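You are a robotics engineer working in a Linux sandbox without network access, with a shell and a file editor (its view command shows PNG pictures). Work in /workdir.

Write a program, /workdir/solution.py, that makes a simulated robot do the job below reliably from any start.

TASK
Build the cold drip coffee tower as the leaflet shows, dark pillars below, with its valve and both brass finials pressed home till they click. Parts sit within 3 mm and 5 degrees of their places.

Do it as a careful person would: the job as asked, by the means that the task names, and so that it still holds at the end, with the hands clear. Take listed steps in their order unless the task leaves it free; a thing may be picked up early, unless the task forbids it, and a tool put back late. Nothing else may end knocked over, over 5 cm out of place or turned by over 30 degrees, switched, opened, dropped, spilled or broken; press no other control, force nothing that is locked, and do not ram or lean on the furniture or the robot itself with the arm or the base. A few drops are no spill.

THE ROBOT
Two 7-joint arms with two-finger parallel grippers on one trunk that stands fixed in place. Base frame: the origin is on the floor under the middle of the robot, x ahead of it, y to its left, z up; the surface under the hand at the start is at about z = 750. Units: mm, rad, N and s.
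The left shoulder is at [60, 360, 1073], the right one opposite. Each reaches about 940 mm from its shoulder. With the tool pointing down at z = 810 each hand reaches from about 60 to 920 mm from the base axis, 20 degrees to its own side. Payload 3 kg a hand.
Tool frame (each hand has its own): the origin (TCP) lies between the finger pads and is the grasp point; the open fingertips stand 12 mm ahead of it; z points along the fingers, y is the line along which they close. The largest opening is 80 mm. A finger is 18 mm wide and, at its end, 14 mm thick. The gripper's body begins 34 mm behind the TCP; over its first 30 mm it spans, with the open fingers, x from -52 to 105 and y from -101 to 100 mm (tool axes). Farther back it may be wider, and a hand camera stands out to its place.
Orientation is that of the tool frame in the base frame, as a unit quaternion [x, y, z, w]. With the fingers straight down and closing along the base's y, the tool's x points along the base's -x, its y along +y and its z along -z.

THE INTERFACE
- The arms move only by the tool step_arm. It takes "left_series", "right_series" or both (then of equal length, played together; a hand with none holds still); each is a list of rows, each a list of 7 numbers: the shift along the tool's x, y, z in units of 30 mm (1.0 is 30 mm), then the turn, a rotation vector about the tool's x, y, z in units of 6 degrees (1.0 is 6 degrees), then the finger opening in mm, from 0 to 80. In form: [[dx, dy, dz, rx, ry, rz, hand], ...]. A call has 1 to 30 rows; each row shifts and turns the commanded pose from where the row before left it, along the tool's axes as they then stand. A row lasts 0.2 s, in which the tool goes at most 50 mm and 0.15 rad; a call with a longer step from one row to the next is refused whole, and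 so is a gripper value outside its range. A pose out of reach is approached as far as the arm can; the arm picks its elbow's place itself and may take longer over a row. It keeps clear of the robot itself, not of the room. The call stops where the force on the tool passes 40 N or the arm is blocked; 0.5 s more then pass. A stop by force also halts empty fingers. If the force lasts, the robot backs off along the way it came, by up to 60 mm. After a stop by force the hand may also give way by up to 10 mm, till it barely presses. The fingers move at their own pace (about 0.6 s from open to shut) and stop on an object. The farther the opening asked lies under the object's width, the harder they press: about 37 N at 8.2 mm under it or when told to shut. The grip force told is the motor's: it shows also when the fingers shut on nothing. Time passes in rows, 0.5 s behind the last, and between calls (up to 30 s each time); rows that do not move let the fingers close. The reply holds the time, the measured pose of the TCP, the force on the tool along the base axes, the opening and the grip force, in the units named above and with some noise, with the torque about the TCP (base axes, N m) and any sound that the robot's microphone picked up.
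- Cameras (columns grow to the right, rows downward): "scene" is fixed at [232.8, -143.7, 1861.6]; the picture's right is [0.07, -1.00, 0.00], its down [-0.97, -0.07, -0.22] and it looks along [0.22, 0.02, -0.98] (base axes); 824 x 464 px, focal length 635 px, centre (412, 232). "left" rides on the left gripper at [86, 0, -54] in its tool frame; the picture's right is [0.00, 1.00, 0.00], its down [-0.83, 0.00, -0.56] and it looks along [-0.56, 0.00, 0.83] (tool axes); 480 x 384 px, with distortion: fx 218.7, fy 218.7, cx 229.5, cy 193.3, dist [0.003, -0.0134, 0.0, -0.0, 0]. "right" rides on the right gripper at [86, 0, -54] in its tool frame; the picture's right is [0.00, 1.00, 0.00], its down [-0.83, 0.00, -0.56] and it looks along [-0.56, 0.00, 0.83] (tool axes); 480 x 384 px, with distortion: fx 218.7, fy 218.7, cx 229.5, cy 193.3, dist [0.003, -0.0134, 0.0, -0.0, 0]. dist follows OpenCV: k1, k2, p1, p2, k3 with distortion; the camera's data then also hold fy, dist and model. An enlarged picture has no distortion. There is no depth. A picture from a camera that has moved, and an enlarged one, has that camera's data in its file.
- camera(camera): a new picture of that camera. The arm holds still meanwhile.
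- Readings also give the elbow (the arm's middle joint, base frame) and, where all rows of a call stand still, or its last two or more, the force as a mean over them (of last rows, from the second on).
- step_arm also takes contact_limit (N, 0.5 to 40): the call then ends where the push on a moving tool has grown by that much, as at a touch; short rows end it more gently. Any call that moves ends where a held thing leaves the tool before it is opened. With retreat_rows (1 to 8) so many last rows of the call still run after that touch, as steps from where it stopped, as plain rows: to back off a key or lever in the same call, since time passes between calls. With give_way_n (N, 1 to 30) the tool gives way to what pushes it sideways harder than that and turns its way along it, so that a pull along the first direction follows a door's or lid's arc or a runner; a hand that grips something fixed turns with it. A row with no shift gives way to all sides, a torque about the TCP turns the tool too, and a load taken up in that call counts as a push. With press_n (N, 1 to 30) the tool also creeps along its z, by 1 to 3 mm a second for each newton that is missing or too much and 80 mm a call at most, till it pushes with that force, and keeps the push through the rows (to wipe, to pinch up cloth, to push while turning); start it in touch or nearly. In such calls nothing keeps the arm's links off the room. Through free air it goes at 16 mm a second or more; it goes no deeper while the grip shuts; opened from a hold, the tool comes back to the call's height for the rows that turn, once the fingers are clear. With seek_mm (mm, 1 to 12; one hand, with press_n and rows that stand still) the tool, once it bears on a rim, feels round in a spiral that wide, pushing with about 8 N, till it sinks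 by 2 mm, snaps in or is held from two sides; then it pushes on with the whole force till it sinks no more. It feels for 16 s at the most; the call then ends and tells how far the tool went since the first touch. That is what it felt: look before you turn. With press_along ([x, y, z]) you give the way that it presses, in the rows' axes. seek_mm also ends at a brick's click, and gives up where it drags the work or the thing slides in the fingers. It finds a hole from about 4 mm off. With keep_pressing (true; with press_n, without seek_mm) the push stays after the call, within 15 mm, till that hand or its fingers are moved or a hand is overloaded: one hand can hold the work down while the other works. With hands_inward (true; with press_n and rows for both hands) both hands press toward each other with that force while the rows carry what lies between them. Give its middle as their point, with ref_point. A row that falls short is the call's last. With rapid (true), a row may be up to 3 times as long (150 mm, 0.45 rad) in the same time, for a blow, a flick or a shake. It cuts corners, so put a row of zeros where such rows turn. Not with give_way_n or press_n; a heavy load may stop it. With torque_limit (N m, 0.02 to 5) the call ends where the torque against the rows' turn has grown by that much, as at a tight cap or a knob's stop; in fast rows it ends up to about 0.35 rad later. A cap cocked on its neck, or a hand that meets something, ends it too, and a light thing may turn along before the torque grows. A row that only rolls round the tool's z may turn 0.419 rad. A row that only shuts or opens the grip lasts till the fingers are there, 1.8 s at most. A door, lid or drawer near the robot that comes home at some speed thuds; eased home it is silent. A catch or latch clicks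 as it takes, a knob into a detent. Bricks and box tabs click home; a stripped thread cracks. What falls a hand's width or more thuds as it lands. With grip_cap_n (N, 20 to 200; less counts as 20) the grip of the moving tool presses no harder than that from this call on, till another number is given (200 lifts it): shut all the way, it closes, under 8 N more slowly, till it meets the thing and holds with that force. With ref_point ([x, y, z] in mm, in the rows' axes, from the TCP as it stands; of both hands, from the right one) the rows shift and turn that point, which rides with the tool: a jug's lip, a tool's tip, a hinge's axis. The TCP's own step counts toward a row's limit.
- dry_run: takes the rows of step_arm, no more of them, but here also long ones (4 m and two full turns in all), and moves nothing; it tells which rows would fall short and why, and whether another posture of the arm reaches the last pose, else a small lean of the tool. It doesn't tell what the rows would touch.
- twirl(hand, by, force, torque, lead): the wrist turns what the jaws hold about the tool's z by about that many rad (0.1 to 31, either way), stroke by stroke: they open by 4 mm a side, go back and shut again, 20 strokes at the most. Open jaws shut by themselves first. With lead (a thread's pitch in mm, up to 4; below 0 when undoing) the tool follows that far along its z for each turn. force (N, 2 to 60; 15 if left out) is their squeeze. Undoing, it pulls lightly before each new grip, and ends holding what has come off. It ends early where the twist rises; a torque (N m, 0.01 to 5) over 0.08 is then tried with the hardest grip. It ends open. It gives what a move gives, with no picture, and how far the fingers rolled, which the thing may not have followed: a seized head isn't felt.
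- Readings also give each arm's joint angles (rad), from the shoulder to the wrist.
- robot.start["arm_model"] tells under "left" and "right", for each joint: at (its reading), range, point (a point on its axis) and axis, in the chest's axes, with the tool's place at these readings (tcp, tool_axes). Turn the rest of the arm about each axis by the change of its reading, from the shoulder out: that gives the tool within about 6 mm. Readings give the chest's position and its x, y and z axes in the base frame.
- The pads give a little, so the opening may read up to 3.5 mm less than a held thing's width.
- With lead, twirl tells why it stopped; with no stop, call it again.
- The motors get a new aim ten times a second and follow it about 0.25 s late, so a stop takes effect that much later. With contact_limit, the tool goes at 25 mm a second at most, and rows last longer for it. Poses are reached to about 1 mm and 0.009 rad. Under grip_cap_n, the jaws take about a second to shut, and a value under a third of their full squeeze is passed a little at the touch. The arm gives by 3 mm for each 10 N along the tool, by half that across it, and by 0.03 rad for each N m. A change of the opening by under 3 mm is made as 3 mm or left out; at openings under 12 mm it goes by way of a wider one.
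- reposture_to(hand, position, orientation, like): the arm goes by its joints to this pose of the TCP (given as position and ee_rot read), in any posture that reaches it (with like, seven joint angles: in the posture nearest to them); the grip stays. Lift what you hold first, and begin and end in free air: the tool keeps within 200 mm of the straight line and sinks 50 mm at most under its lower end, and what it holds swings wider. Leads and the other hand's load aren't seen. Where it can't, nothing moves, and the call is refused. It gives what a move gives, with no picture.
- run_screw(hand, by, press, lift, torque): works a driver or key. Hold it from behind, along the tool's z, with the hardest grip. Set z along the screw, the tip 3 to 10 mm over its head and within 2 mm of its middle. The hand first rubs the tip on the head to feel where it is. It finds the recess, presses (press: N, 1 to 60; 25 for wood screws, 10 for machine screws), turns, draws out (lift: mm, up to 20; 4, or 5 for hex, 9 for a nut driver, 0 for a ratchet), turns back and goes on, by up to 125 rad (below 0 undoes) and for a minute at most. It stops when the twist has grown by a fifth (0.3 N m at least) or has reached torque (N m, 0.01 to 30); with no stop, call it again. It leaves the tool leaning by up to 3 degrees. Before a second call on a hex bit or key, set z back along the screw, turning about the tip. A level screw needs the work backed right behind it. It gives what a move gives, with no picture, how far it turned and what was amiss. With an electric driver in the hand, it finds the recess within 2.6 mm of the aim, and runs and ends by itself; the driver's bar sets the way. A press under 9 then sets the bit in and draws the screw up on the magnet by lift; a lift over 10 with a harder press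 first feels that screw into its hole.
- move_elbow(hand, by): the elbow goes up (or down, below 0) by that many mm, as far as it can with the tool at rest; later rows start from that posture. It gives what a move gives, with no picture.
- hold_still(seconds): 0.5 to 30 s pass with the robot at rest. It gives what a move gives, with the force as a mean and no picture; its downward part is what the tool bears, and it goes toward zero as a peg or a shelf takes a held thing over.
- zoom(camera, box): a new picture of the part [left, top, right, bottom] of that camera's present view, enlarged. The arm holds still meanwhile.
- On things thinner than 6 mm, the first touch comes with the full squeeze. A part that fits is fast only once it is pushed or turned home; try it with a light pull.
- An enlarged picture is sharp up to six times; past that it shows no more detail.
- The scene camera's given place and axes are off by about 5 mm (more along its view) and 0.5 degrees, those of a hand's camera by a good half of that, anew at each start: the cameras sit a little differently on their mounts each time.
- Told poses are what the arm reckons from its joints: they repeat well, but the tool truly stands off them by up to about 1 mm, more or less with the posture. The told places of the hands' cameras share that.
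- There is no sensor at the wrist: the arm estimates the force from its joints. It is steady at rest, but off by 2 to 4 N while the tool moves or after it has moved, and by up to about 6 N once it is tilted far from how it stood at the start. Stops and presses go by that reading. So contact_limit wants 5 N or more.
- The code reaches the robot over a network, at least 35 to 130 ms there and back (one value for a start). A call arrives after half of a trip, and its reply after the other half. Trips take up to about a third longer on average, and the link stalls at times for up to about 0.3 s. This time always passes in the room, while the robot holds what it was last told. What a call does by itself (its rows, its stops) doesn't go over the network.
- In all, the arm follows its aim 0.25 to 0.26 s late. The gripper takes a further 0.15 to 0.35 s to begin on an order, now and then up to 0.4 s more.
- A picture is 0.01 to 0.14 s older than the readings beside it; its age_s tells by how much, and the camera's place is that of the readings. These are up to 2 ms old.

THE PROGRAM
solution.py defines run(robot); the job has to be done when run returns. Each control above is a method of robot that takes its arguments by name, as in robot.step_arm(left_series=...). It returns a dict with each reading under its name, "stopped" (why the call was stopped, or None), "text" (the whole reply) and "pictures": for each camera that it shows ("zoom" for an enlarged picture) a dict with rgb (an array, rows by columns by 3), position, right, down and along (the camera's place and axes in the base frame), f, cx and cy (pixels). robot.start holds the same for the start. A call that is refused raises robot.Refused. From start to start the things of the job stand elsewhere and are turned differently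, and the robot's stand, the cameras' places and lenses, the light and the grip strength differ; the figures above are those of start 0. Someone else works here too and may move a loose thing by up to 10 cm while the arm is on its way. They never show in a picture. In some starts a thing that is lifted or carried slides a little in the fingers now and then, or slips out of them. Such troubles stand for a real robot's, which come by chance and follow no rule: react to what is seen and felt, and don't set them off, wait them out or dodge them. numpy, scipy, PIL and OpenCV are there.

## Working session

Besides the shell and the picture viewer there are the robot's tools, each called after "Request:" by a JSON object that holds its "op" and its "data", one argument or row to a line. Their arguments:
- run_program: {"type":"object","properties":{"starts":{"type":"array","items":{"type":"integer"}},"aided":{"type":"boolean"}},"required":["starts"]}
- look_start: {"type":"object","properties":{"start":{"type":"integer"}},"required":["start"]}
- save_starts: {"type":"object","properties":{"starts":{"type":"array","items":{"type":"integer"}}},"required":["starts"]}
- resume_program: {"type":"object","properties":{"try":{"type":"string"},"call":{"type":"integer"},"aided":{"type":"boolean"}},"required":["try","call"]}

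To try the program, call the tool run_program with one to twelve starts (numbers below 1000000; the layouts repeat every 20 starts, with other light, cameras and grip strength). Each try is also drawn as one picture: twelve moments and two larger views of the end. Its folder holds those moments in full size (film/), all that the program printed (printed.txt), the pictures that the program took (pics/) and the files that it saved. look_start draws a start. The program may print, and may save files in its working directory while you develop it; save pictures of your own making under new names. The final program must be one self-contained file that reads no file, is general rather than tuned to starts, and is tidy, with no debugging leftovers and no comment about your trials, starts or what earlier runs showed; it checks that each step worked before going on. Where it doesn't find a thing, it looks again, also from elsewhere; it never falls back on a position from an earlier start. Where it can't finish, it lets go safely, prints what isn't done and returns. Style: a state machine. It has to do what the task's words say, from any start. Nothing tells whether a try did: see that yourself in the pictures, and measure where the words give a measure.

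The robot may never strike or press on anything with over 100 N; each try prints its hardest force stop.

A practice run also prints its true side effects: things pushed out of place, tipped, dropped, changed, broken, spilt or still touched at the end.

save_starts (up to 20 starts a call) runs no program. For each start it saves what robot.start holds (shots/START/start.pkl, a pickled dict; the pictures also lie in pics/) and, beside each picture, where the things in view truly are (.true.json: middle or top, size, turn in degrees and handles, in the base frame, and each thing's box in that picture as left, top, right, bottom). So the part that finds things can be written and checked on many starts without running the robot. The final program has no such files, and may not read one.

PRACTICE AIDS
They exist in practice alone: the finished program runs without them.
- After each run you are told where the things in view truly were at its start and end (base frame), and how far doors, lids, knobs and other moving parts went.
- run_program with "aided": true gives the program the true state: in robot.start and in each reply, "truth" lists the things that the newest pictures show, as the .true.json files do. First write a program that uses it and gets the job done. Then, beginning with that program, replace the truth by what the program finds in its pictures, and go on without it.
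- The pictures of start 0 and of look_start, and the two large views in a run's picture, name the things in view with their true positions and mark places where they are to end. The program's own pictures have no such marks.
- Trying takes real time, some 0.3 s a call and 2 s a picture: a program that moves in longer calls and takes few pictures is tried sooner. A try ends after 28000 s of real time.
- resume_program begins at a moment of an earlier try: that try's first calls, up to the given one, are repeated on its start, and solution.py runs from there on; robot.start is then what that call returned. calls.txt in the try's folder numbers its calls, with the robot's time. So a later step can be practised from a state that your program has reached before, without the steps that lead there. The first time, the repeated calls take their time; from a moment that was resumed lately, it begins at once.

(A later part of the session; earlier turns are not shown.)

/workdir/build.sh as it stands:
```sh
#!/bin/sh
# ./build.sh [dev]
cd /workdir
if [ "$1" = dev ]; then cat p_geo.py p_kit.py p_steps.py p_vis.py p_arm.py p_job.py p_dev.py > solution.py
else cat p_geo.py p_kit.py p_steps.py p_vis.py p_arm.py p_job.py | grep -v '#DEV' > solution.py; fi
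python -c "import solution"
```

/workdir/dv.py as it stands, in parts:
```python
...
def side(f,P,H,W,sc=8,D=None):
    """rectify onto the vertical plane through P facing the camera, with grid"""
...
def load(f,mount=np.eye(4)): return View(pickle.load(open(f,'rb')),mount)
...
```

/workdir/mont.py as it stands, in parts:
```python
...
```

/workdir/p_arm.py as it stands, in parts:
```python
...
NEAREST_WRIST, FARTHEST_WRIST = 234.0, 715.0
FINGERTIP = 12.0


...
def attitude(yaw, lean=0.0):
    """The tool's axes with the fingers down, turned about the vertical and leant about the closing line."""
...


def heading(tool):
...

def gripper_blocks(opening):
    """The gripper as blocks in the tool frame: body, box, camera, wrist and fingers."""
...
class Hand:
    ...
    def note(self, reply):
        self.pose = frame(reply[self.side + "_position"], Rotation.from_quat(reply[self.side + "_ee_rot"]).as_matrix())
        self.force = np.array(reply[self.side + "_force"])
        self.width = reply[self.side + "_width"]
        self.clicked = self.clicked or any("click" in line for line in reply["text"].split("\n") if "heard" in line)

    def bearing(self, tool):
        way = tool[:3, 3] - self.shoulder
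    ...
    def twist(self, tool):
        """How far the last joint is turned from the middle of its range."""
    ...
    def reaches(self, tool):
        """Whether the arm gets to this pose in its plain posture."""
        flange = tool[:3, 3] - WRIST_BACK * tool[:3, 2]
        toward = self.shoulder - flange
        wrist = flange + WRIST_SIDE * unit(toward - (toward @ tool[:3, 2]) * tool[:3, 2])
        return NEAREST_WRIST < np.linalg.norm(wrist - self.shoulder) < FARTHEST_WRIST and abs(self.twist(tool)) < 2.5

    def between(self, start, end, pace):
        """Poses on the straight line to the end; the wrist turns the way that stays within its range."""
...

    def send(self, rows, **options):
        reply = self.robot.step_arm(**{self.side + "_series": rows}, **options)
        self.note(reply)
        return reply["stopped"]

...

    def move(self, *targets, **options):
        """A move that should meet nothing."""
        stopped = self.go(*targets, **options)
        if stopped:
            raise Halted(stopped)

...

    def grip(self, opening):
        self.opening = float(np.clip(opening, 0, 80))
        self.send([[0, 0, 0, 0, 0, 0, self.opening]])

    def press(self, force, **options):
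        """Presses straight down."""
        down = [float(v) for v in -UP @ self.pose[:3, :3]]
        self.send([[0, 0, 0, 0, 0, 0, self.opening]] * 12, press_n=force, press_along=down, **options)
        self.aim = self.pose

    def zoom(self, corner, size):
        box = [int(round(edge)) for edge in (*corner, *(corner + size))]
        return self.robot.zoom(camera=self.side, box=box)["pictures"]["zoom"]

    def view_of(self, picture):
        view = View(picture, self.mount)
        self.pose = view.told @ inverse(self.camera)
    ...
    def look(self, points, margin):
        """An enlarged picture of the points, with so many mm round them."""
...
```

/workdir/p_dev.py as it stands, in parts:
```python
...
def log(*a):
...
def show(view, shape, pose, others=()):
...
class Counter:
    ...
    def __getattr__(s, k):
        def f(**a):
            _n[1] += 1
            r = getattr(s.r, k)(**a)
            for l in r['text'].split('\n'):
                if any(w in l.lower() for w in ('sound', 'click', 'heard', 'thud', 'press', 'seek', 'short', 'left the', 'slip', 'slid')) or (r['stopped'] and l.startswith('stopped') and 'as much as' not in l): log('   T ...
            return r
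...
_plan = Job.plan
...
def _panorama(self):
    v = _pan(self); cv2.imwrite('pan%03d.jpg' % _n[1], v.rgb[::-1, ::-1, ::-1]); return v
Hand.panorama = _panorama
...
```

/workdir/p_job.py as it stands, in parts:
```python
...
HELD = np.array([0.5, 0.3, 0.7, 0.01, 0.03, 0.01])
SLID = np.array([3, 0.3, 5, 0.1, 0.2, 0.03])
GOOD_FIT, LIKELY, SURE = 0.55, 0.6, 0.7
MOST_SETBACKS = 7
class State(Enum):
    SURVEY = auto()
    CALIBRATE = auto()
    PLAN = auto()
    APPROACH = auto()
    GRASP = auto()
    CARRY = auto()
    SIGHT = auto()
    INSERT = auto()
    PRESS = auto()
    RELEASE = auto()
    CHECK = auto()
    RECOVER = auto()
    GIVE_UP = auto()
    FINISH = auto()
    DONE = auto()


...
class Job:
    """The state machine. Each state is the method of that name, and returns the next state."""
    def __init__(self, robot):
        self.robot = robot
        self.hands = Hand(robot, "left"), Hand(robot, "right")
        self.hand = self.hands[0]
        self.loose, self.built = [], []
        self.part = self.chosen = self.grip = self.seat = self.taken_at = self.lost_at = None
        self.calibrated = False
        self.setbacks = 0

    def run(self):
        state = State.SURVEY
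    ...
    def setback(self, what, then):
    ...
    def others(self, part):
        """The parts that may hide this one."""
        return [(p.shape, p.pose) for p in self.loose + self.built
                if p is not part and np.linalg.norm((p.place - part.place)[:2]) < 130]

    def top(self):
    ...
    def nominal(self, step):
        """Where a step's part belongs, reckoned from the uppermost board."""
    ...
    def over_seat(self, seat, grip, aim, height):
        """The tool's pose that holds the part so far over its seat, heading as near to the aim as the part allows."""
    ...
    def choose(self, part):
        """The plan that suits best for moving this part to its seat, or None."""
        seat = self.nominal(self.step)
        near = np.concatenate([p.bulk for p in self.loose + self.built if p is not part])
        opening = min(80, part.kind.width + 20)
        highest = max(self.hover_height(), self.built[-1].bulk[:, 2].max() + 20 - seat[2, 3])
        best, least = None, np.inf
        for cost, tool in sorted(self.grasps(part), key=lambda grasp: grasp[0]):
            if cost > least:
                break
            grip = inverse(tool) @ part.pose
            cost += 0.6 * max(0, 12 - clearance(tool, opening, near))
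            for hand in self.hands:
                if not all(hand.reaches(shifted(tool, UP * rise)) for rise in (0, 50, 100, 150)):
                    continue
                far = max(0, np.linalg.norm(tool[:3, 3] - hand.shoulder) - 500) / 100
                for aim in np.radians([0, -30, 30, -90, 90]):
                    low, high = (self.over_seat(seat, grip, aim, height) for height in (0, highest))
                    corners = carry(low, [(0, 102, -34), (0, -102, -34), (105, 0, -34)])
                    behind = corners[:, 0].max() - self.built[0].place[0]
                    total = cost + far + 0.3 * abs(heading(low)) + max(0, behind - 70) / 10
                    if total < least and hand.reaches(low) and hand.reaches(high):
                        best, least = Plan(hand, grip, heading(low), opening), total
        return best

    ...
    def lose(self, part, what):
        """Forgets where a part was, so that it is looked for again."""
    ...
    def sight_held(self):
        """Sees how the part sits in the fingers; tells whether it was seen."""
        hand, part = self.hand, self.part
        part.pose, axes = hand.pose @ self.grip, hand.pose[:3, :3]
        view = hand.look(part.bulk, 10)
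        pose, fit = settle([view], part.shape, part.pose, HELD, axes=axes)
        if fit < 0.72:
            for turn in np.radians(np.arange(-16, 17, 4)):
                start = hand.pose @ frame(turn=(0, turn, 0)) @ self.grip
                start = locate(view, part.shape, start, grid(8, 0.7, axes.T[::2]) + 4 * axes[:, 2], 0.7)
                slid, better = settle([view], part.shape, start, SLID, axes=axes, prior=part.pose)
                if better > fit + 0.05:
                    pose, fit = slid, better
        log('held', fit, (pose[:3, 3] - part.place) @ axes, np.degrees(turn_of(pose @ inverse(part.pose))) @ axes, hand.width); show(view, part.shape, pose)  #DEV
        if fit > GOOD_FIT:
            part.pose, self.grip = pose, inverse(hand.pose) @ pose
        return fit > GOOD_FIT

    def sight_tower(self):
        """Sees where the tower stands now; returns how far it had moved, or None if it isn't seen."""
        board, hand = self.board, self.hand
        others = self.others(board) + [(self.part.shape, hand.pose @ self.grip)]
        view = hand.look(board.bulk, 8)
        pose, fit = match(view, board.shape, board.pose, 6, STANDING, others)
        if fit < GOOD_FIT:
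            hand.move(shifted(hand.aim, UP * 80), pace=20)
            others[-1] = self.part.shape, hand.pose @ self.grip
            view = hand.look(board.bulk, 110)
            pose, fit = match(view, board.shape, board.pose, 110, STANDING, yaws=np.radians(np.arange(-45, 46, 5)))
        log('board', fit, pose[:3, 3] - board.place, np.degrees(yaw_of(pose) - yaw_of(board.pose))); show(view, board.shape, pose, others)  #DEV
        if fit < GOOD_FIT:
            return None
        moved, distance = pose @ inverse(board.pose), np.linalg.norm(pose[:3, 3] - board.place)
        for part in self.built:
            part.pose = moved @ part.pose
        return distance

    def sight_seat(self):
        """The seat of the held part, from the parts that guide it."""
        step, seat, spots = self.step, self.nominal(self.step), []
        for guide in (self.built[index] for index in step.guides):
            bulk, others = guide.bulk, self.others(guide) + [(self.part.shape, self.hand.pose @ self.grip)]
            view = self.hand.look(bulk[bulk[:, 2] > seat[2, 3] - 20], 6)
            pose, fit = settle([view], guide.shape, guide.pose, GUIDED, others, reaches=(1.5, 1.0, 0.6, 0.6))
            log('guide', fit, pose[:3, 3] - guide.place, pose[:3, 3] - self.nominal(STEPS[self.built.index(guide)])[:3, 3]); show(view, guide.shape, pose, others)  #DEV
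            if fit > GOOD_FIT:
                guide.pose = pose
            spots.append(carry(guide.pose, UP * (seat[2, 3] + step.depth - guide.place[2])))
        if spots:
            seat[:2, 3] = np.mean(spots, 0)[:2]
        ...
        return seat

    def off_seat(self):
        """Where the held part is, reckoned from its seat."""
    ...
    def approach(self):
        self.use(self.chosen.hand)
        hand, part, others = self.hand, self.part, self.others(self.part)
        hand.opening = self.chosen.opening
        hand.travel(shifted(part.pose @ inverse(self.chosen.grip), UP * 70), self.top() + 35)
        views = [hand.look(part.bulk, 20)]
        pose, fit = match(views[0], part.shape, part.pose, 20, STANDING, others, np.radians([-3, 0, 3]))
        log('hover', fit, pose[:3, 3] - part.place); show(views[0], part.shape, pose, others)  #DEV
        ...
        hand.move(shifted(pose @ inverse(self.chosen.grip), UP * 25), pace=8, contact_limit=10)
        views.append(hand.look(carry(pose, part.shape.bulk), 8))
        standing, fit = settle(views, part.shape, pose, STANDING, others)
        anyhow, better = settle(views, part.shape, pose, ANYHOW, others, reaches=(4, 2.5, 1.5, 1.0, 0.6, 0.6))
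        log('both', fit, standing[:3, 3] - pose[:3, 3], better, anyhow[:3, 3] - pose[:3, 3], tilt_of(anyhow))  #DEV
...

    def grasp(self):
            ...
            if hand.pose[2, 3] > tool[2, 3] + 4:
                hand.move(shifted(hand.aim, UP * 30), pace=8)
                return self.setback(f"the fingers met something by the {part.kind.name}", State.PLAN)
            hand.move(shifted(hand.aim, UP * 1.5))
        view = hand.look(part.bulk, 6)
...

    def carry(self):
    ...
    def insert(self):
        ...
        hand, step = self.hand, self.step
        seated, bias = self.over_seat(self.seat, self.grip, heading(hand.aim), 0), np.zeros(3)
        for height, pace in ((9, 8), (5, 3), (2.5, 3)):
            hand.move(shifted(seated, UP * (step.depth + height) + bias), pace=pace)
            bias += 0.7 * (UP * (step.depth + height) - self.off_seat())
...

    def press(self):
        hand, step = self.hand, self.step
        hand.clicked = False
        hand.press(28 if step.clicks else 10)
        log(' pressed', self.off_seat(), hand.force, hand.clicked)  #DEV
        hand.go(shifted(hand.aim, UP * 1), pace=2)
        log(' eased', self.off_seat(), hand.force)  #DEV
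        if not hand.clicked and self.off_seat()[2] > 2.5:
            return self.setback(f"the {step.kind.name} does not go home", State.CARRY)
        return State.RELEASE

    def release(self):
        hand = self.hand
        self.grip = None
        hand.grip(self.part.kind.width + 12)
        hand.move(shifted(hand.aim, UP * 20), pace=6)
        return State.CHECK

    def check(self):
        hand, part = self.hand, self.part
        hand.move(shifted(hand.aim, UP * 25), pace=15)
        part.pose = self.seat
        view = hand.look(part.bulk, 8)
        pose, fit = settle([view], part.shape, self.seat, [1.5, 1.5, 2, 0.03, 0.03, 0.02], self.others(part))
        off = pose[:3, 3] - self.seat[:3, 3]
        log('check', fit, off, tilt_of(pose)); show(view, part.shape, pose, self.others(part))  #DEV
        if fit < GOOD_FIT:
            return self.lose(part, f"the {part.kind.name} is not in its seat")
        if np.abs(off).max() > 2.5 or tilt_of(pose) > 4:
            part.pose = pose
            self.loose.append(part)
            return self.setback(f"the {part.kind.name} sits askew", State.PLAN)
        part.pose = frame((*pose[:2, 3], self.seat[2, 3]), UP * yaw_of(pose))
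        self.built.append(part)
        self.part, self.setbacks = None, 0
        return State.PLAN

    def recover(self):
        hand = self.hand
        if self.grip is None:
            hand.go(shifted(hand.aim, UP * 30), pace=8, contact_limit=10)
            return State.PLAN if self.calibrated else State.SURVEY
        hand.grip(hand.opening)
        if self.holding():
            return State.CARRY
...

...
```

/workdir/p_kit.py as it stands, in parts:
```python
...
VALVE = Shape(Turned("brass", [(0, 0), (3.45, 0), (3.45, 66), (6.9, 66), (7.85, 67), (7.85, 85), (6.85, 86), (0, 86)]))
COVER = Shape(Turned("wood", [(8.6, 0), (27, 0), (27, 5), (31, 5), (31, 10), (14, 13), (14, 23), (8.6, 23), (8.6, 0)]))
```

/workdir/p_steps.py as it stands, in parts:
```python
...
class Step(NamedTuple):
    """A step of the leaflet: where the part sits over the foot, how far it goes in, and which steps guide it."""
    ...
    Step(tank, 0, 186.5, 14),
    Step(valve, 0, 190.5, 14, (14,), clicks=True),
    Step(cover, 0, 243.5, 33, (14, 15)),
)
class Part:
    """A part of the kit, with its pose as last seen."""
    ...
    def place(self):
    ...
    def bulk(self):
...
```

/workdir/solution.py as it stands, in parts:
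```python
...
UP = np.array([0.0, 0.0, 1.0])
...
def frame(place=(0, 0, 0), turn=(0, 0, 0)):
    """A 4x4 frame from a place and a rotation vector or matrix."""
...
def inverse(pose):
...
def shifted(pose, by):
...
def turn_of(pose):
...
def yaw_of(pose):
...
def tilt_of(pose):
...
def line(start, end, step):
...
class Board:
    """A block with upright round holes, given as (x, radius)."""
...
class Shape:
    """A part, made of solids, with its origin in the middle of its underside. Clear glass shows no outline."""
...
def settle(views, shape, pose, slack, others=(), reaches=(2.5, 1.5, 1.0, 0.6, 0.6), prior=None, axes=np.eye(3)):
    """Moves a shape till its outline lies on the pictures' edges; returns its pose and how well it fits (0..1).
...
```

View /workdir/runs/020_start0/film.png

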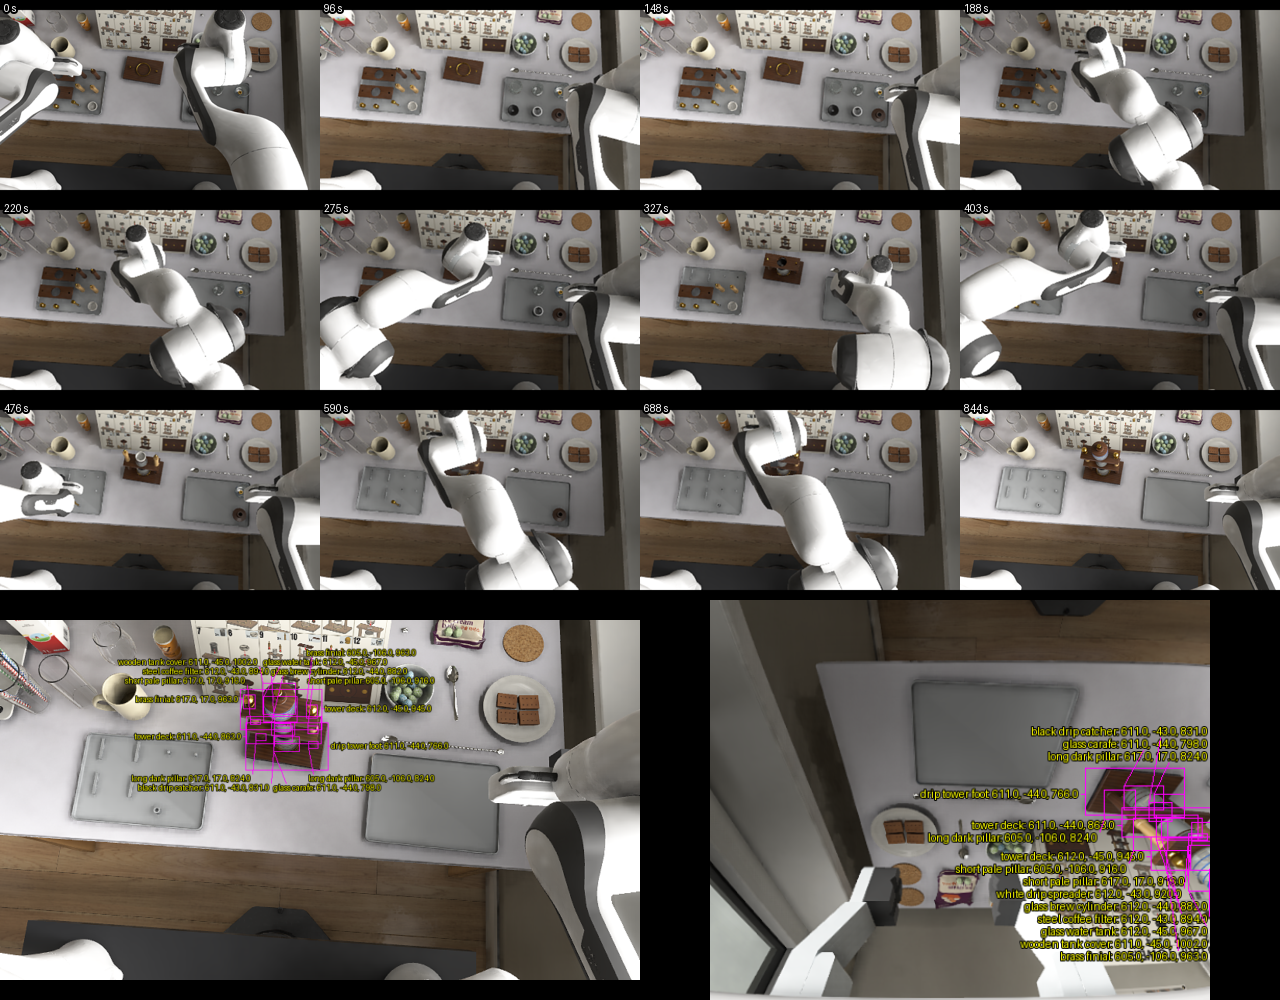

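```bash
cd /workdir; grep -A9 -E "TEXT stopped" runs/020_start3/log.txt | cut -c1-150; grep -B3 -A3 "snap" runs/020_start3/log.txt | cut -c1-120; grep -B2 -A3 "missed" runs/020_start3/log.txt | cut -c1-150; python mont.py v/a.png 4 0.8 1 runs/020_start0/o41[0-9].jpg runs/020_start0/o432.jpg
```

```text
[145]    TEXT stopped in row 5 (left hand): the held thing left the tool; the commanded pose is now the measured one
[145] SETBACK a move was stopped (stopped in row 5 (left hand): the held thing left the tool; the commanded pose is now the measured one)
[147] SETBACK the deck slipped out of the fingers
[157]   found deck 0.97 [458.67 294.38 761.  ]
[157] == deck left -3.38 0.00 -0.01
[159] hover 0.98 [0.16 1.11 0.96]
[161] both 0.95 [-0.01  0.05  0.27] 0.95 [0.03 0.06 0.24] 0.69
[163] low 0.85 [ 0.24  0.2  -0.24] err [-0.28  1.23  0.45]
[164] width 53.60 56.30 [0.4 0.1 0. ]
[167] held 0.82 [-0.    0.98 -0.08] [-0.05  0.06 -0.46] 53.60
--
[348]    TEXT stopped in row 5 (right hand): the held thing left the tool; the commanded pose is now the measured one
[348] SETBACK a move was stopped (stopped in row 5 (right hand): the held thing left the tool; the commanded pose is now the measured one)
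[350] SETBACK the finial slipped out of the fingers
[351]    TEXT right hand out of reach, approached as far as the arm can: row 2 (row 2: the arm would meet the other arm; short by 12.0 mm and 0.0 rad)
[353]    TEXT left hand out of reach, approached as far as the arm can: row 2 (row 2: the arm would meet the other arm; short by 10.0 mm and 0.0 rad)
[363]    TEXT right hand out of reach, approached as far as the arm can: row 1 (row 1: the arm would meet the other arm; short by 33.0 mm and 0.0 rad)
[364]    TEXT left hand out of reach, approached as far as the arm can: row 1 (row 1: the arm would meet the other arm; short by 31.0 mm and 0.0 rad)
[375]    TEXT right hand out of reach, approached as far as the arm can: row 2 (row 2: the arm would meet the other arm; short by 31.0 mm and 0.0 rad)
[385]    TEXT right hand out of reach, approached as far as the arm can: row 1 (row 1: the arm would meet the other arm; short by 33.0 mm and 0.0 rad)
[386]    TEXT left hand out of reach, approached as far as the arm can: row 2 (row 2: the arm would meet the other arm; short by 18.0 mm and 0.0 rad)
[331]  rim [0. 0.] [0.29 0.56 8.31] [ 0.  -2.8 -0.8] 
[332]  at 3 [0.19 0.26 2.91] [ 0.3 -1.9  0. ] 
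[333]  at -3 [0.99 1.06 0.51] [-1.8 -1.3  1.7] STOP
[334]    TEXT heard: snap
[334]  pressed [ 2.33  1.46 -6.29] [-0.8 -1.5 27.3] False
[335]  eased [ 2.63  1.56 -6.29] [-1.1 -0.6 26.6]
[339] check 0.95 [ 0.08  0.3  -0.46] 0.25
--
[468]  rim [0. 0.] [-0.02  0.43  9.04] [-1.2  0.3  1.2] 
[469]  at 3 [0.28 0.23 3.14] [-1.2  0.7  0.7] 
[470]  at -3 [1.18 0.63 0.24] [-0.7 -2.3  1.6] STOP
[471]    TEXT heard: snap
[471]  pressed [ 2.28  0.87 -4.95] [-1.2 -2.7 27.2] False
[472]  eased [ 2.38  0.93 -4.95] [-0.3 -2.1 26.8]
[476] check 0.94 [ 0.61 -0.15 -0.4 ] 0.07
--
[513]  rim [0. 0.] [-0.08 -0.22  9.86] [-1.5  0.6  2.9] 
[514]  at 3 [ 0.06 -0.48  8.26] [-1.6 -1.7 -2.2] STOP
[514]  at -3 [ 0.06 -0.48  8.26] [-1.6 -1.7 -2.2] STOP
[515]    TEXT heard: snap
[515]  pressed [ 1.52  0.48 -0.84] [-3.5 -2.2 28.5] False
[516]  eased [ 1.53  0.84 -0.94] [-2.8 -0.8 24.6]
[520] check 0.96 [ 0.64  0.82 -0.92] 0.35
[437] low 0.90 [ 0.18  0.01 -0.66] err [ -1.16   8.55 244.34]
[438] width 11.10 21 [-0.6 -0.4 -1.6]
[440] SETBACK the fingers missed the finial
[451]   found finial 0.92 [307.9  351.39 754.  ]
[451] == finial right -0.00 0.00 0.00
[454] hover 0.94 [-0.18  0.94 -1.27]
```

View /workdir/v/a.png

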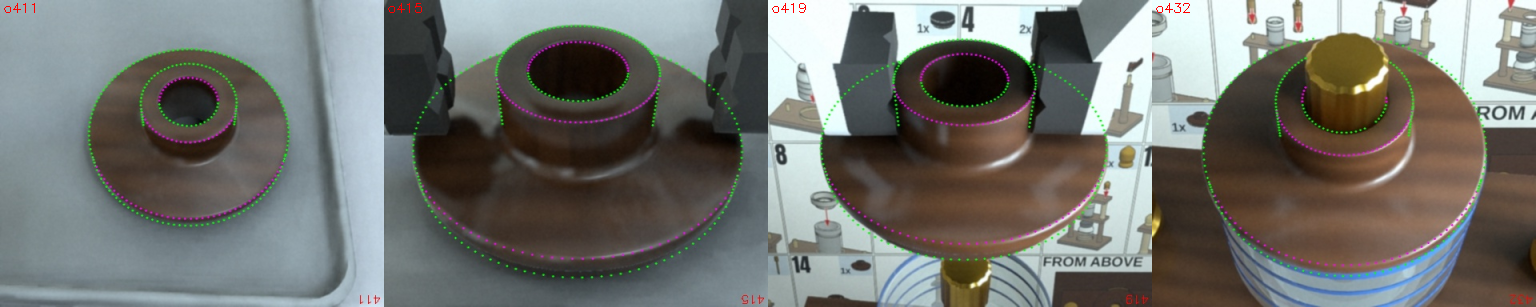

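```bash
cd /workdir; grep -E "==" runs/020_start3/log.txt | head -20 | cut -c1-80; awk '/^\[3[3-9][0-9]\]|^\[4[0-5][0-9]\]/' runs/020_start3/log.txt | grep -v TEXT | tail -n +9 | cut -c1-130 | head -24; grep -E "^(34[6-9]|35[0-4])" runs/020_start3/calls.txt | cut -c1-200
```

```text
[47] == carafe right 0.00 0.00 -0.00
[69] == drip catcher right 30.00 10.00 -0.00
[91] == dark pillar left 30.00 0.00 -0.00
[113] == dark pillar left 0.00 0.00 -0.00
[136] == deck left 0.89 0.00 -0.01
[157] == deck left -3.38 0.00 -0.01
[180] == brew cylinder right -0.00 0.00 -0.00
[202] == coffee filter left -0.00 0.00 -0.00
[225] == drip spreader left 45.00 0.00 0.00
[247] == pale pillar left 30.00 0.00 0.00
[269] == pale pillar left 0.00 0.00 0.00
[291] == deck left 0.78 0.00 -0.16
[314] == finial right 45.00 0.00 0.00
[339] == finial right 0.00 0.00 0.00
[428] == finial right -0.00 0.00 0.00
[451] == finial right -0.00 0.00 0.00
[476] == water tank right 0.00 0.00 0.00
[497] == valve right -0.00 0.00 0.00
[520] == tank cover right 0.00 15.00 0.00
[543] == tank cover right -0.00 0.00 -0.00
[343] both 0.85 [-0.27  0.24  0.71] 0.85 [-0.24  0.22  1.05] 1.32
[345] low 0.94 [ 1.13  0.15 -0.4 ] err [-1.15  0.71  1.04]
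[346] width 20.00 21 [-0.7 -1.2  2.7]
[348] SETBACK a move was stopped (stopped in row 5 (right hand): the held thing left the tool; the commanded pose is now the measu
[350] SETBACK the finial slipped out of the fingers
[428]   found finial 0.95 [307.32 352.16 754.  ]
[428] == finial right -0.00 0.00 0.00
[431] hover 0.87 [ 0.34  0.33 -0.79]
[433] both 0.90 [ 0.32  0.1  -1.35] 0.93 [ 1.37  0.11 -4.64] 1.21
[437] low 0.90 [ 0.18  0.01 -0.66] err [ -1.16   8.55 244.34]
[438] width 11.10 21 [-0.6 -0.4 -1.6]
[440] SETBACK the fingers missed the finial
[451]   found finial 0.92 [307.9  351.39 754.  ]
[451] == finial right -0.00 0.00 0.00
[454] hover 0.94 [-0.18  0.94 -1.27]
[456] both 0.91 [-0.    0.18  0.22] 0.92 [0.02 0.2  0.37] 0.68
[458] low 0.94 [ 0.15  0.06 -0.06] err [-0.38  0.73  0.1 ]
[459] width 20.00 21 [-1.1 -3.2  0.8]
346 501.7 s step_arm
347 503.1 s step_arm
348 504.6 s step_arm
349 505.4 s step_arm
350 507.2 s step_arm
351 508.7 s step_arm
352 509.5 s step_arm
353 511.8 s step_arm
354 511.9 s zoom
```

```bash
cd /workdir; cat > sm.py <<'E'
# summary of logs: python sm.py runs/020_*
import sys,re,numpy as np
for r in sys.argv[1:]:
    L=open(r+'/log.txt').read().split('\n'); name=''; fits={}; out=[]
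    for l in L:
        w=l.split()
        if len(w)<2: continue
        n=[float(x) for x in re.findall(r'-?\d+\.\d*',l)]
        if w[1]=='==':
            name=w[-5] if w[-5]!='pillar' else w[2]
            if abs(n[1])>1: out.append(f'{w[0]} {name} {w[-4]} lean {n[1]:.0f} yaw {n[0]:.0f}/{n[2]:.0f}')
        elif w[1] in ('hover','both','low','held','board','guide','check'):
            fits.setdefault(w[1],[]).append((n[0],name))
            if w[1]=='held' and (max(map(abs,n[1:4]))>1.5 or max(map(abs,n[4:7]))>2): out.append(name+' '+l)
            if w[1]=='check' and (max(map(abs,n[1:4]))>1.6 or n[4]>1.5): out.append(name+' '+l)
        elif w[1]=='rim' and (n[0] or n[1]): out.append(name+' '+l)
        elif w[1] in('SETBACK','touch') and 'was stopped' not in l or (w[1]=='TEXT' and 'snap' not in l): out.append(name+' '+l[:130])
    print(r,'snaps',sum('heard: snap' in l for l in L),'| worst:',' '.join(f'{k} {min(v)[0]:.2f}({min(v)[1]})' for k,v in fits.items()))
    for o in out[:int(__import__('os').environ.get('N',14))]: print('    ',re.sub(r' +',' ',o))
E
N=6 python sm.py runs/020_*
```

```text
runs/020_start0 snaps 3 | worst: hover 0.78(filter) both 0.74(filter) low 0.76(cover) held 0.76(cover) board 0.84(cylinder) check 0.77(spreader) guide 0.83(spreader)
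     cover [432] check 0.81 [ 0.38 0.13 -3.29] 0.93
     cover [432] SETBACK the tank cover sits askew
     cover [455] check 0.89 [ 0.48 -0.28 -3.42] 0.43
     cover [455] SETBACK the tank cover sits askew
     cover [478] check 0.88 [ 0.58 0.29 -3.34] 0.49
     cover [478] SETBACK the tank cover sits askew
runs/020_start3 snaps 3 | worst: hover 0.86(filter) both 0.85(finial) low 0.80(cover) held 0.75(cover) board 0.83(tank) check 0.81(spreader) guide 0.88(catcher)
     [69] catcher right lean 10 yaw 30/-0
     deck [145] TEXT stopped in row 5 (left hand): the held thing left the tool; the commanded pose is now the measured one
     deck [147] SETBACK the deck slipped out of the fingers
     finial [348] TEXT heard: thud
     finial [348] TEXT stopped in row 5 (right hand): the held thing left the tool; the commanded pose is now the measured one
     finial [350] SETBACK the finial slipped out of the fingers
```

```bash
cd /workdir; awk '/^\[4[23][0-9]\]/' runs/020_start3/log.txt | grep TEXT | cut -c1-220; python - <<'E'
import json,glob
for f in sorted(glob.glob('runs/020_start3/pics/*_zoom.json')):
    n=int(f.split('/')[-1][:3])
    if 350<n<460 and n in (354,365,376,387,398,409,420,431,433,437,442,454,456): print(n,json.load(open(f))['position'])
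E
```

```text
[430]    TEXT right hand out of reach, approached as far as the arm can: row 24 (row 24: the arm would meet the other arm; short by 9.0 mm and 0.0 rad)
[432]    TEXT right hand out of reach, approached as far as the arm can: row 1 (row 1: the arm would meet the other arm; short by 8.0 mm and 0.0 rad)
[434]    TEXT right hand out of reach, approached as far as the arm can: row 1 (row 1: the arm would meet the other arm; short by 4.0 mm and 0.0 rad)
[435]    TEXT right hand out of reach, approached as far as the arm can: row 1 (row 1: the arm would meet the other arm; short by 4.0 mm and 0.0 rad)
[436]    TEXT right hand out of reach, approached as far as the arm can: row 1 (row 1: the arm would meet the other arm; short by 4.0 mm and 0.0 rad)
376 [224.1, 350.1, 899.0]
409 [285.2, 441.8, 1186.9]
420 [218.7, 347.8, 1103.8]
431 [284.4, 440.5, 1195.3]
437 [295.5, 411.8, 1190.6]
442 [295.5, 411.8, 1190.5]
454 [353.3, -269.2, 1164.7]
```

```bash
cd /workdir && python - <<'E'
def sub(f,*pairs):
    s=open(f).read()
    for a,b in zip(pairs[::2],pairs[1::2]):
        assert s.count(a)==1,(f,a,s.count(a))
        s=s.replace(a,b)
    open(f,'w').write(s)
open('ed.py','w').write('''def sub(f,*pairs):
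    s=open(f).read()
    for a,b in zip(pairs[::2],pairs[1::2]):
        assert s.count(a)==1,(f,a,s.count(a))
        s=s.replace(a,b)
    open(f,'w').write(s)
def cut(f,a,b,new):
    s=open(f).read(); i=s.index(a); j=s.index(b,i) if b else len(s)
    open(f,'w').write(s[:i]+new+s[j:])
''')
from ed import cut
sub('p_kit.py','(27, 0), (27, 5), (31, 5), (31, 10)','(27, 0), (27, 7), (31, 7), (31, 10)')
sub('p_steps.py','Step(cover, 0, 243.5, 33, (14, 15))','Step(cover, 0, 241.2, 35, (14, 15))','Step(valve, 0, 190.5, 14,','Step(valve, 0, 189.8, 14.7,')
sub('p_arm.py',
'''        self.clicked = self.clicked or any("click" in line for line in reply["text"].split("\\n") if "heard" in line)
''','''        sounds = " ".join(line for line in reply["text"].splitlines() if line.startswith("heard"))
        self.clicked = self.clicked or "snap" in sounds or "click" in sounds
''',
'''FINGERTIP = 12.0
''','''FARTHEST_ACROSS = 220.0
FINGERTIP = 12.0
GIVE = 0.3  # mm that the arm yields to each newton along the tool
''',
'''        return NEAREST_WRIST < np.linalg.norm(wrist - self.shoulder) < FARTHEST_WRIST and abs(self.twist(tool)) < 2.5
''','''        return (NEAREST_WRIST < np.linalg.norm(wrist - self.shoulder) < FARTHEST_WRIST
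                and abs(self.twist(tool)) < 2.5 and -self.sign * tool[1, 3] < FARTHEST_ACROSS)
''')
cut('p_arm.py','    def send(self','    def move(self','''    def row(self, step=np.eye(4)):
        return [*map(float, np.r_[step[:3, 3] / 30, np.degrees(turn_of(step)) / 6, self.opening])]

    def send(self, rows, **options):
        reply = self.robot.step_arm(**{self.side + "_series": rows}, **options)
        self.note(reply)
        return reply["stopped"]

    def go(self, *targets, pace=40.0, **options):
        """Moves through the targets by so many mm a row; returns why it was stopped, or None."""
        path = [self.aim]
        for target in targets:
            path += self.between(path[-1], target, pace)
        for first in range(0, len(path) - 1, 30):
            leg = path[first:first + 31]
            stopped = self.send([self.row(inverse(a) @ b) for a, b in zip(leg, leg[1:])], **options)
            strayed = inverse(leg[-1]) @ self.pose
            if stopped or np.linalg.norm(strayed[:3, 3]) > 9 or np.linalg.norm(turn_of(strayed)) > 0.06:
                self.aim = self.pose
                return stopped or "the arm fell short"
        self.aim = path[-1] @ frame(0.3 * strayed[:3, 3], 0.3 * turn_of(strayed)) if pace > 20 else path[-1]
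        return None

''')
cut('p_arm.py','    def grip(self','    def zoom(self','''    def grip(self, opening):
        self.opening = float(np.clip(opening, 0, 80))
        self.send([self.row()])

    def press(self, force):
        """Presses straight down, and takes the load off again."""
        down = -UP @ self.pose[:3, :3]
        if not self.send([self.row()] * 10, press_n=force, press_along=[float(v) for v in down]):
            self.send([self.row(frame(-down * GIVE * max(self.force[2], 0) / 3))] * 3)
        self.aim = self.pose

    def fingers(self):
        """The fingers as a shape with its pose, for what they hide."""
        return Shape(*(Board("finger", *block) for block in gripper_blocks(self.width)[4:])), self.pose

''')
sub('p_job.py',
'''        return [(p.shape, p.pose) for p in self.loose + self.built
                if p is not part and np.linalg.norm((p.place - part.place)[:2]) < 130]
''','''        near = [(p.shape, p.pose) for p in self.loose + self.built
                if p is not part and np.linalg.norm((p.place - part.place)[:2]) < 130]
        if self.grip is not None and part is not self.part:
            near.append((self.part.shape, self.hand.pose @ self.grip))
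        return near + [self.hand.fingers()]
''','"""The parts that may hide this one."""','"""The things that may hide this part."""',
'''        part.pose, axes = hand.pose @ self.grip, hand.pose[:3, :3]
''','''        part.pose, axes, fingers = hand.pose @ self.grip, hand.pose[:3, :3], [hand.fingers()]
''','part.pose, HELD, axes=axes)','part.pose, HELD, fingers, axes=axes)',
'4 * axes[:, 2], 0.7)','4 * axes[:, 2], 0.7, fingers)','start, SLID, axes=axes','start, SLID, fingers, axes=axes',
'hand.width); show(view, part.shape, pose)','hand.width); show(view, part.shape, pose, fingers)',
'''        others = self.others(board) + [(self.part.shape, hand.pose @ self.grip)]
''','''        others = self.others(board)
''','''            others[-1] = self.part.shape, hand.pose @ self.grip
''','',
'self.others(guide) + [(self.part.shape, self.hand.pose @ self.grip)]','self.others(guide)',
'''        hand, part, others = self.hand, self.part, self.others(self.part)
''','''        hand, part = self.hand, self.part
''','''        views = [hand.look(part.bulk, 20)]
''','''        views, others = [hand.look(part.bulk, 20)], self.others(part)
''','''        views.append(hand.look(carry(pose, part.shape.bulk), 8))
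''','''        views.append(hand.look(carry(pose, part.shape.bulk), 8))
        others = self.others(part)[:-1]
''',
'''        self.setbacks = 0

''','''        self.setbacks, self.failed = 0, []

''','''        self.part, self.setbacks = None, 0
''','''        self.part, self.setbacks, self.failed = None, 0, []
''',
'''                far = max(0, np.linalg.norm(tool[:3, 3] - hand.shoulder) - 500) / 100
''','''                far = max(0, np.linalg.norm(tool[:3, 3] - hand.shoulder) - 500) / 100
                far += 3 * sum(p.hand is hand and np.allclose(p.grip[:3, :3], grip[:3, :3], atol=0.1) for p in self.failed)
''',
'''                hand.move(shifted(hand.aim, UP * 30), pace=8)
                return self.setback(f"the fingers met something by the {part.kind.name}", State.PLAN)
''','''                return self.setback(f"the fingers don't get down to the {part.kind.name}", State.RECOVER)
''',
'''            hand.go(shifted(hand.aim, UP * 30), pace=8, contact_limit=10)
            return State.PLAN if self.calibrated else State.SURVEY
''','''            hand.go(shifted(hand.aim, UP * 30), pace=8, contact_limit=10)
            self.failed += [self.chosen] if self.part else []
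            return State.PLAN if self.calibrated else State.SURVEY
''',
'''        seated, bias = self.over_seat(self.seat, self.grip, heading(hand.aim), 0), np.zeros(3)
''','''        seated, bias = self.over_seat(self.seat, self.grip, heading(hand.aim), 0), np.zeros(3)
        hand.clicked = False
''','''    RELEASE = auto()
''','''    RELEASE = auto()
    TAMP = auto()
''')
cut('p_job.py','    def press(self):','    def recover(self):','''    def press(self):
        hand, step = self.hand, self.step
        for force in (16, 22, 30) if step.clicks else (10,):
            hand.press(force)
            log(' pressed', force, self.off_seat(), hand.force, hand.clicked)  #DEV
            if step.clicks and hand.clicked:
                return State.RELEASE
        if self.off_seat()[2] > (7 if step.clicks else 2.5):
            return self.setback(f"the {step.kind.name} does not go home", State.CARRY)
        return State.RELEASE

    def release(self):
        hand = self.hand
        self.grip, self.part.pose = None, self.seat
        hand.grip(self.part.kind.width + 12)
        hand.move(shifted(hand.aim, UP * 20), pace=6)
        hand.move(shifted(hand.aim, UP * 25), pace=15)
        return State.TAMP if self.step.clicks and not hand.clicked else State.CHECK

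    def tamp(self):
        """Pushes a part that hasn't clicked yet with the tips of the shut fingers."""
        hand, part = self.hand, self.part
        touch = frame((*part.place[:2], part.bulk[:, 2].max() + FINGERTIP), attitude(heading(hand.aim)))
        hand.move(shifted(touch, UP * 25), pace=8)
        hand.grip(0)
        hand.go(touch, pace=2, contact_limit=7)
        hand.press(30)
        if not hand.clicked:
            hand.go(shifted(hand.aim, -UP * 45 * GIVE), pace=1)
            hand.aim = hand.pose
        log(' tamped', hand.pose[:3, 3] - touch[:3, 3], hand.force, hand.clicked)  #DEV
        hand.go(shifted(touch, UP * 30), pace=6)
        hand.grip(50)
        if not hand.clicked:
            print(f"The {part.kind.name} was pressed hard, but no click was heard.")
        return State.CHECK

    def check(self):
        hand, part, seen = self.hand, self.part, None
        for rise, turn in ((0, 0), (30, 0), (0, 0.5)):
            if rise or turn:
                hand.move(shifted(hand.aim, UP * rise) @ frame(turn=UP * turn), pace=15)
            view, others = hand.look(part.bulk, 8), self.others(part)
            pose, fit = settle([view], part.shape, self.seat, SEATED, others)
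            off = pose[:3, 3] - self.seat[:3, 3]
            log('check', fit, off, tilt_of(pose)); show(view, part.shape, pose, others)  #DEV
            if fit > GOOD_FIT and np.abs(off).max() < 2.5 and tilt_of(pose) < 4:
                part.pose = frame((*pose[:2, 3], self.seat[2, 3]), UP * yaw_of(pose))
                break
            seen = pose if fit > GOOD_FIT else seen
        else:
            if seen is None and not self.step.clicks:
                return self.lose(part, f"the {part.kind.name} is not in its seat")
            if not self.step.clicks:
                part.pose = seen
                self.loose.append(part)
                return self.setback(f"the {part.kind.name} sits askew", State.PLAN)
        self.built.append(part)
        self.part, self.setbacks, self.failed = None, 0, []
        return State.PLAN

''')
sub('p_job.py','''GOOD_FIT, LIKELY''','''SEATED = np.array([1.5, 1.5, 2, 0.03, 0.03, 0.02])
GOOD_FIT, LIKELY''')
sub('p_dev.py',"log('   TEXT', l[:300])","log('   TEXT', l[:300], [r.get(k[:-6] + 'position') for k in a if k.endswith('_series')])","v.rgb[::-1, ::-1, ::-1])","v.rgb[::-1, ::-1, ::-1].astype('u1'))")
E
./build.sh dev && python - <<'E'
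import solution as S, pickle, numpy as np, time
from t7 import truth
# offline check of the planner on all layouts
import json,glob
for s in range(20):
    st=pickle.load(open(f'shots/{s}/start.pkl','rb'))
    class R: start=st; Refused=Exception
    j=S.Job(R); T={}
    for f in glob.glob(f'shots/{s}/pics/*.true.json'):
        for t in json.load(open(f))['things']: T[(t['name'],tuple(t['centre']))]=t
    names={'foot': S.foot, 'deck': S.deck, 'dark': S.dark, 'pale': S.pale, 'spreader': S.spreader, 'carafe': S.carafe, 'catcher': S.catcher, 'cylinder': S.cylinder, 'filter': S.sieve, 'water tank': S.tank, 'cover': S.cover, 'finial': S.finial}
    for t in T.values():
        for n,k in names.items():
            if n in t['name']:
                p=S.Part(k,S.frame((*t['centre'][:2],750+k.rest),S.UP*np.radians(t['yaw'])))
                (j.built if k is S.foot else j.loose).append(p)
                if k is S.spreader: j.loose.append(S.Part(S.valve,p.pose@S.frame((-64,0,0))))
    out=[]
    while len(j.built)<17:
        r=S._plan(j)
        if r is not S.State.APPROACH: out.append('FAIL '+j.step.kind.name); break
        c=j.chosen; lean=180-S.tilt_of(c.grip)
        if lean>1 or abs(c.heading)>.6 or c.hand.sign*(j.part.place[1]-j.built[0].place[1])<0: out.append(f'{j.part.kind.name.split()[-1]}:{c.hand.side[0]}{lean:.0f}/{np.degrees(c.heading):.0f}')
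        j.loose.remove(j.part); j.part.pose=j.nominal(j.step); j.built.append(j.part)
    print(s,*out)
E
```

```text
0
1 catcher:r15/0 filter:r15/-0 finial:l15/0 finial:l20/0 cover:r10/-0
2 deck:l0/-88 deck:l0/-88
3 catcher:r10/0 filter:r15/0 finial:l20/-0 finial:l20/0 valve:r0/0 cover:r15/0
4 catcher:r10/-0 filter:r15/0 finial:l20/-0 finial:l20/-0 valve:r0/-0 cover:r10/0
5
6
7
8 catcher:r10/0 filter:r15/-0 spreader:r0/-0 finial:l20/0 finial:l20/-0 valve:l15/-0 cover:r15/-0
9
10
11 spreader:l15/-0 finial:l15/0 finial:l10/-0 valve:l15/-0 cover:r15/-0
12 pillar:r0/-0 finial:l10/-0 valve:l10/0
13 finial:l10/0 finial:l10/-0
14
15 filter:r10/0 spreader:l15/0 finial:l25/-0 finial:l15/0 valve:l20/-0 cover:r15/0
16 finial:l10/-0 finial:l10/0 valve:l10/0
17 filter:r10/0 spreader:l10/-0 finial:l20/0 finial:l15/-0 valve:l15/-0 cover:r20/0
18
19 catcher:r10/0 filter:r15/-0 finial:l15/-0 finial:l20/0 cover:r10/-0
```

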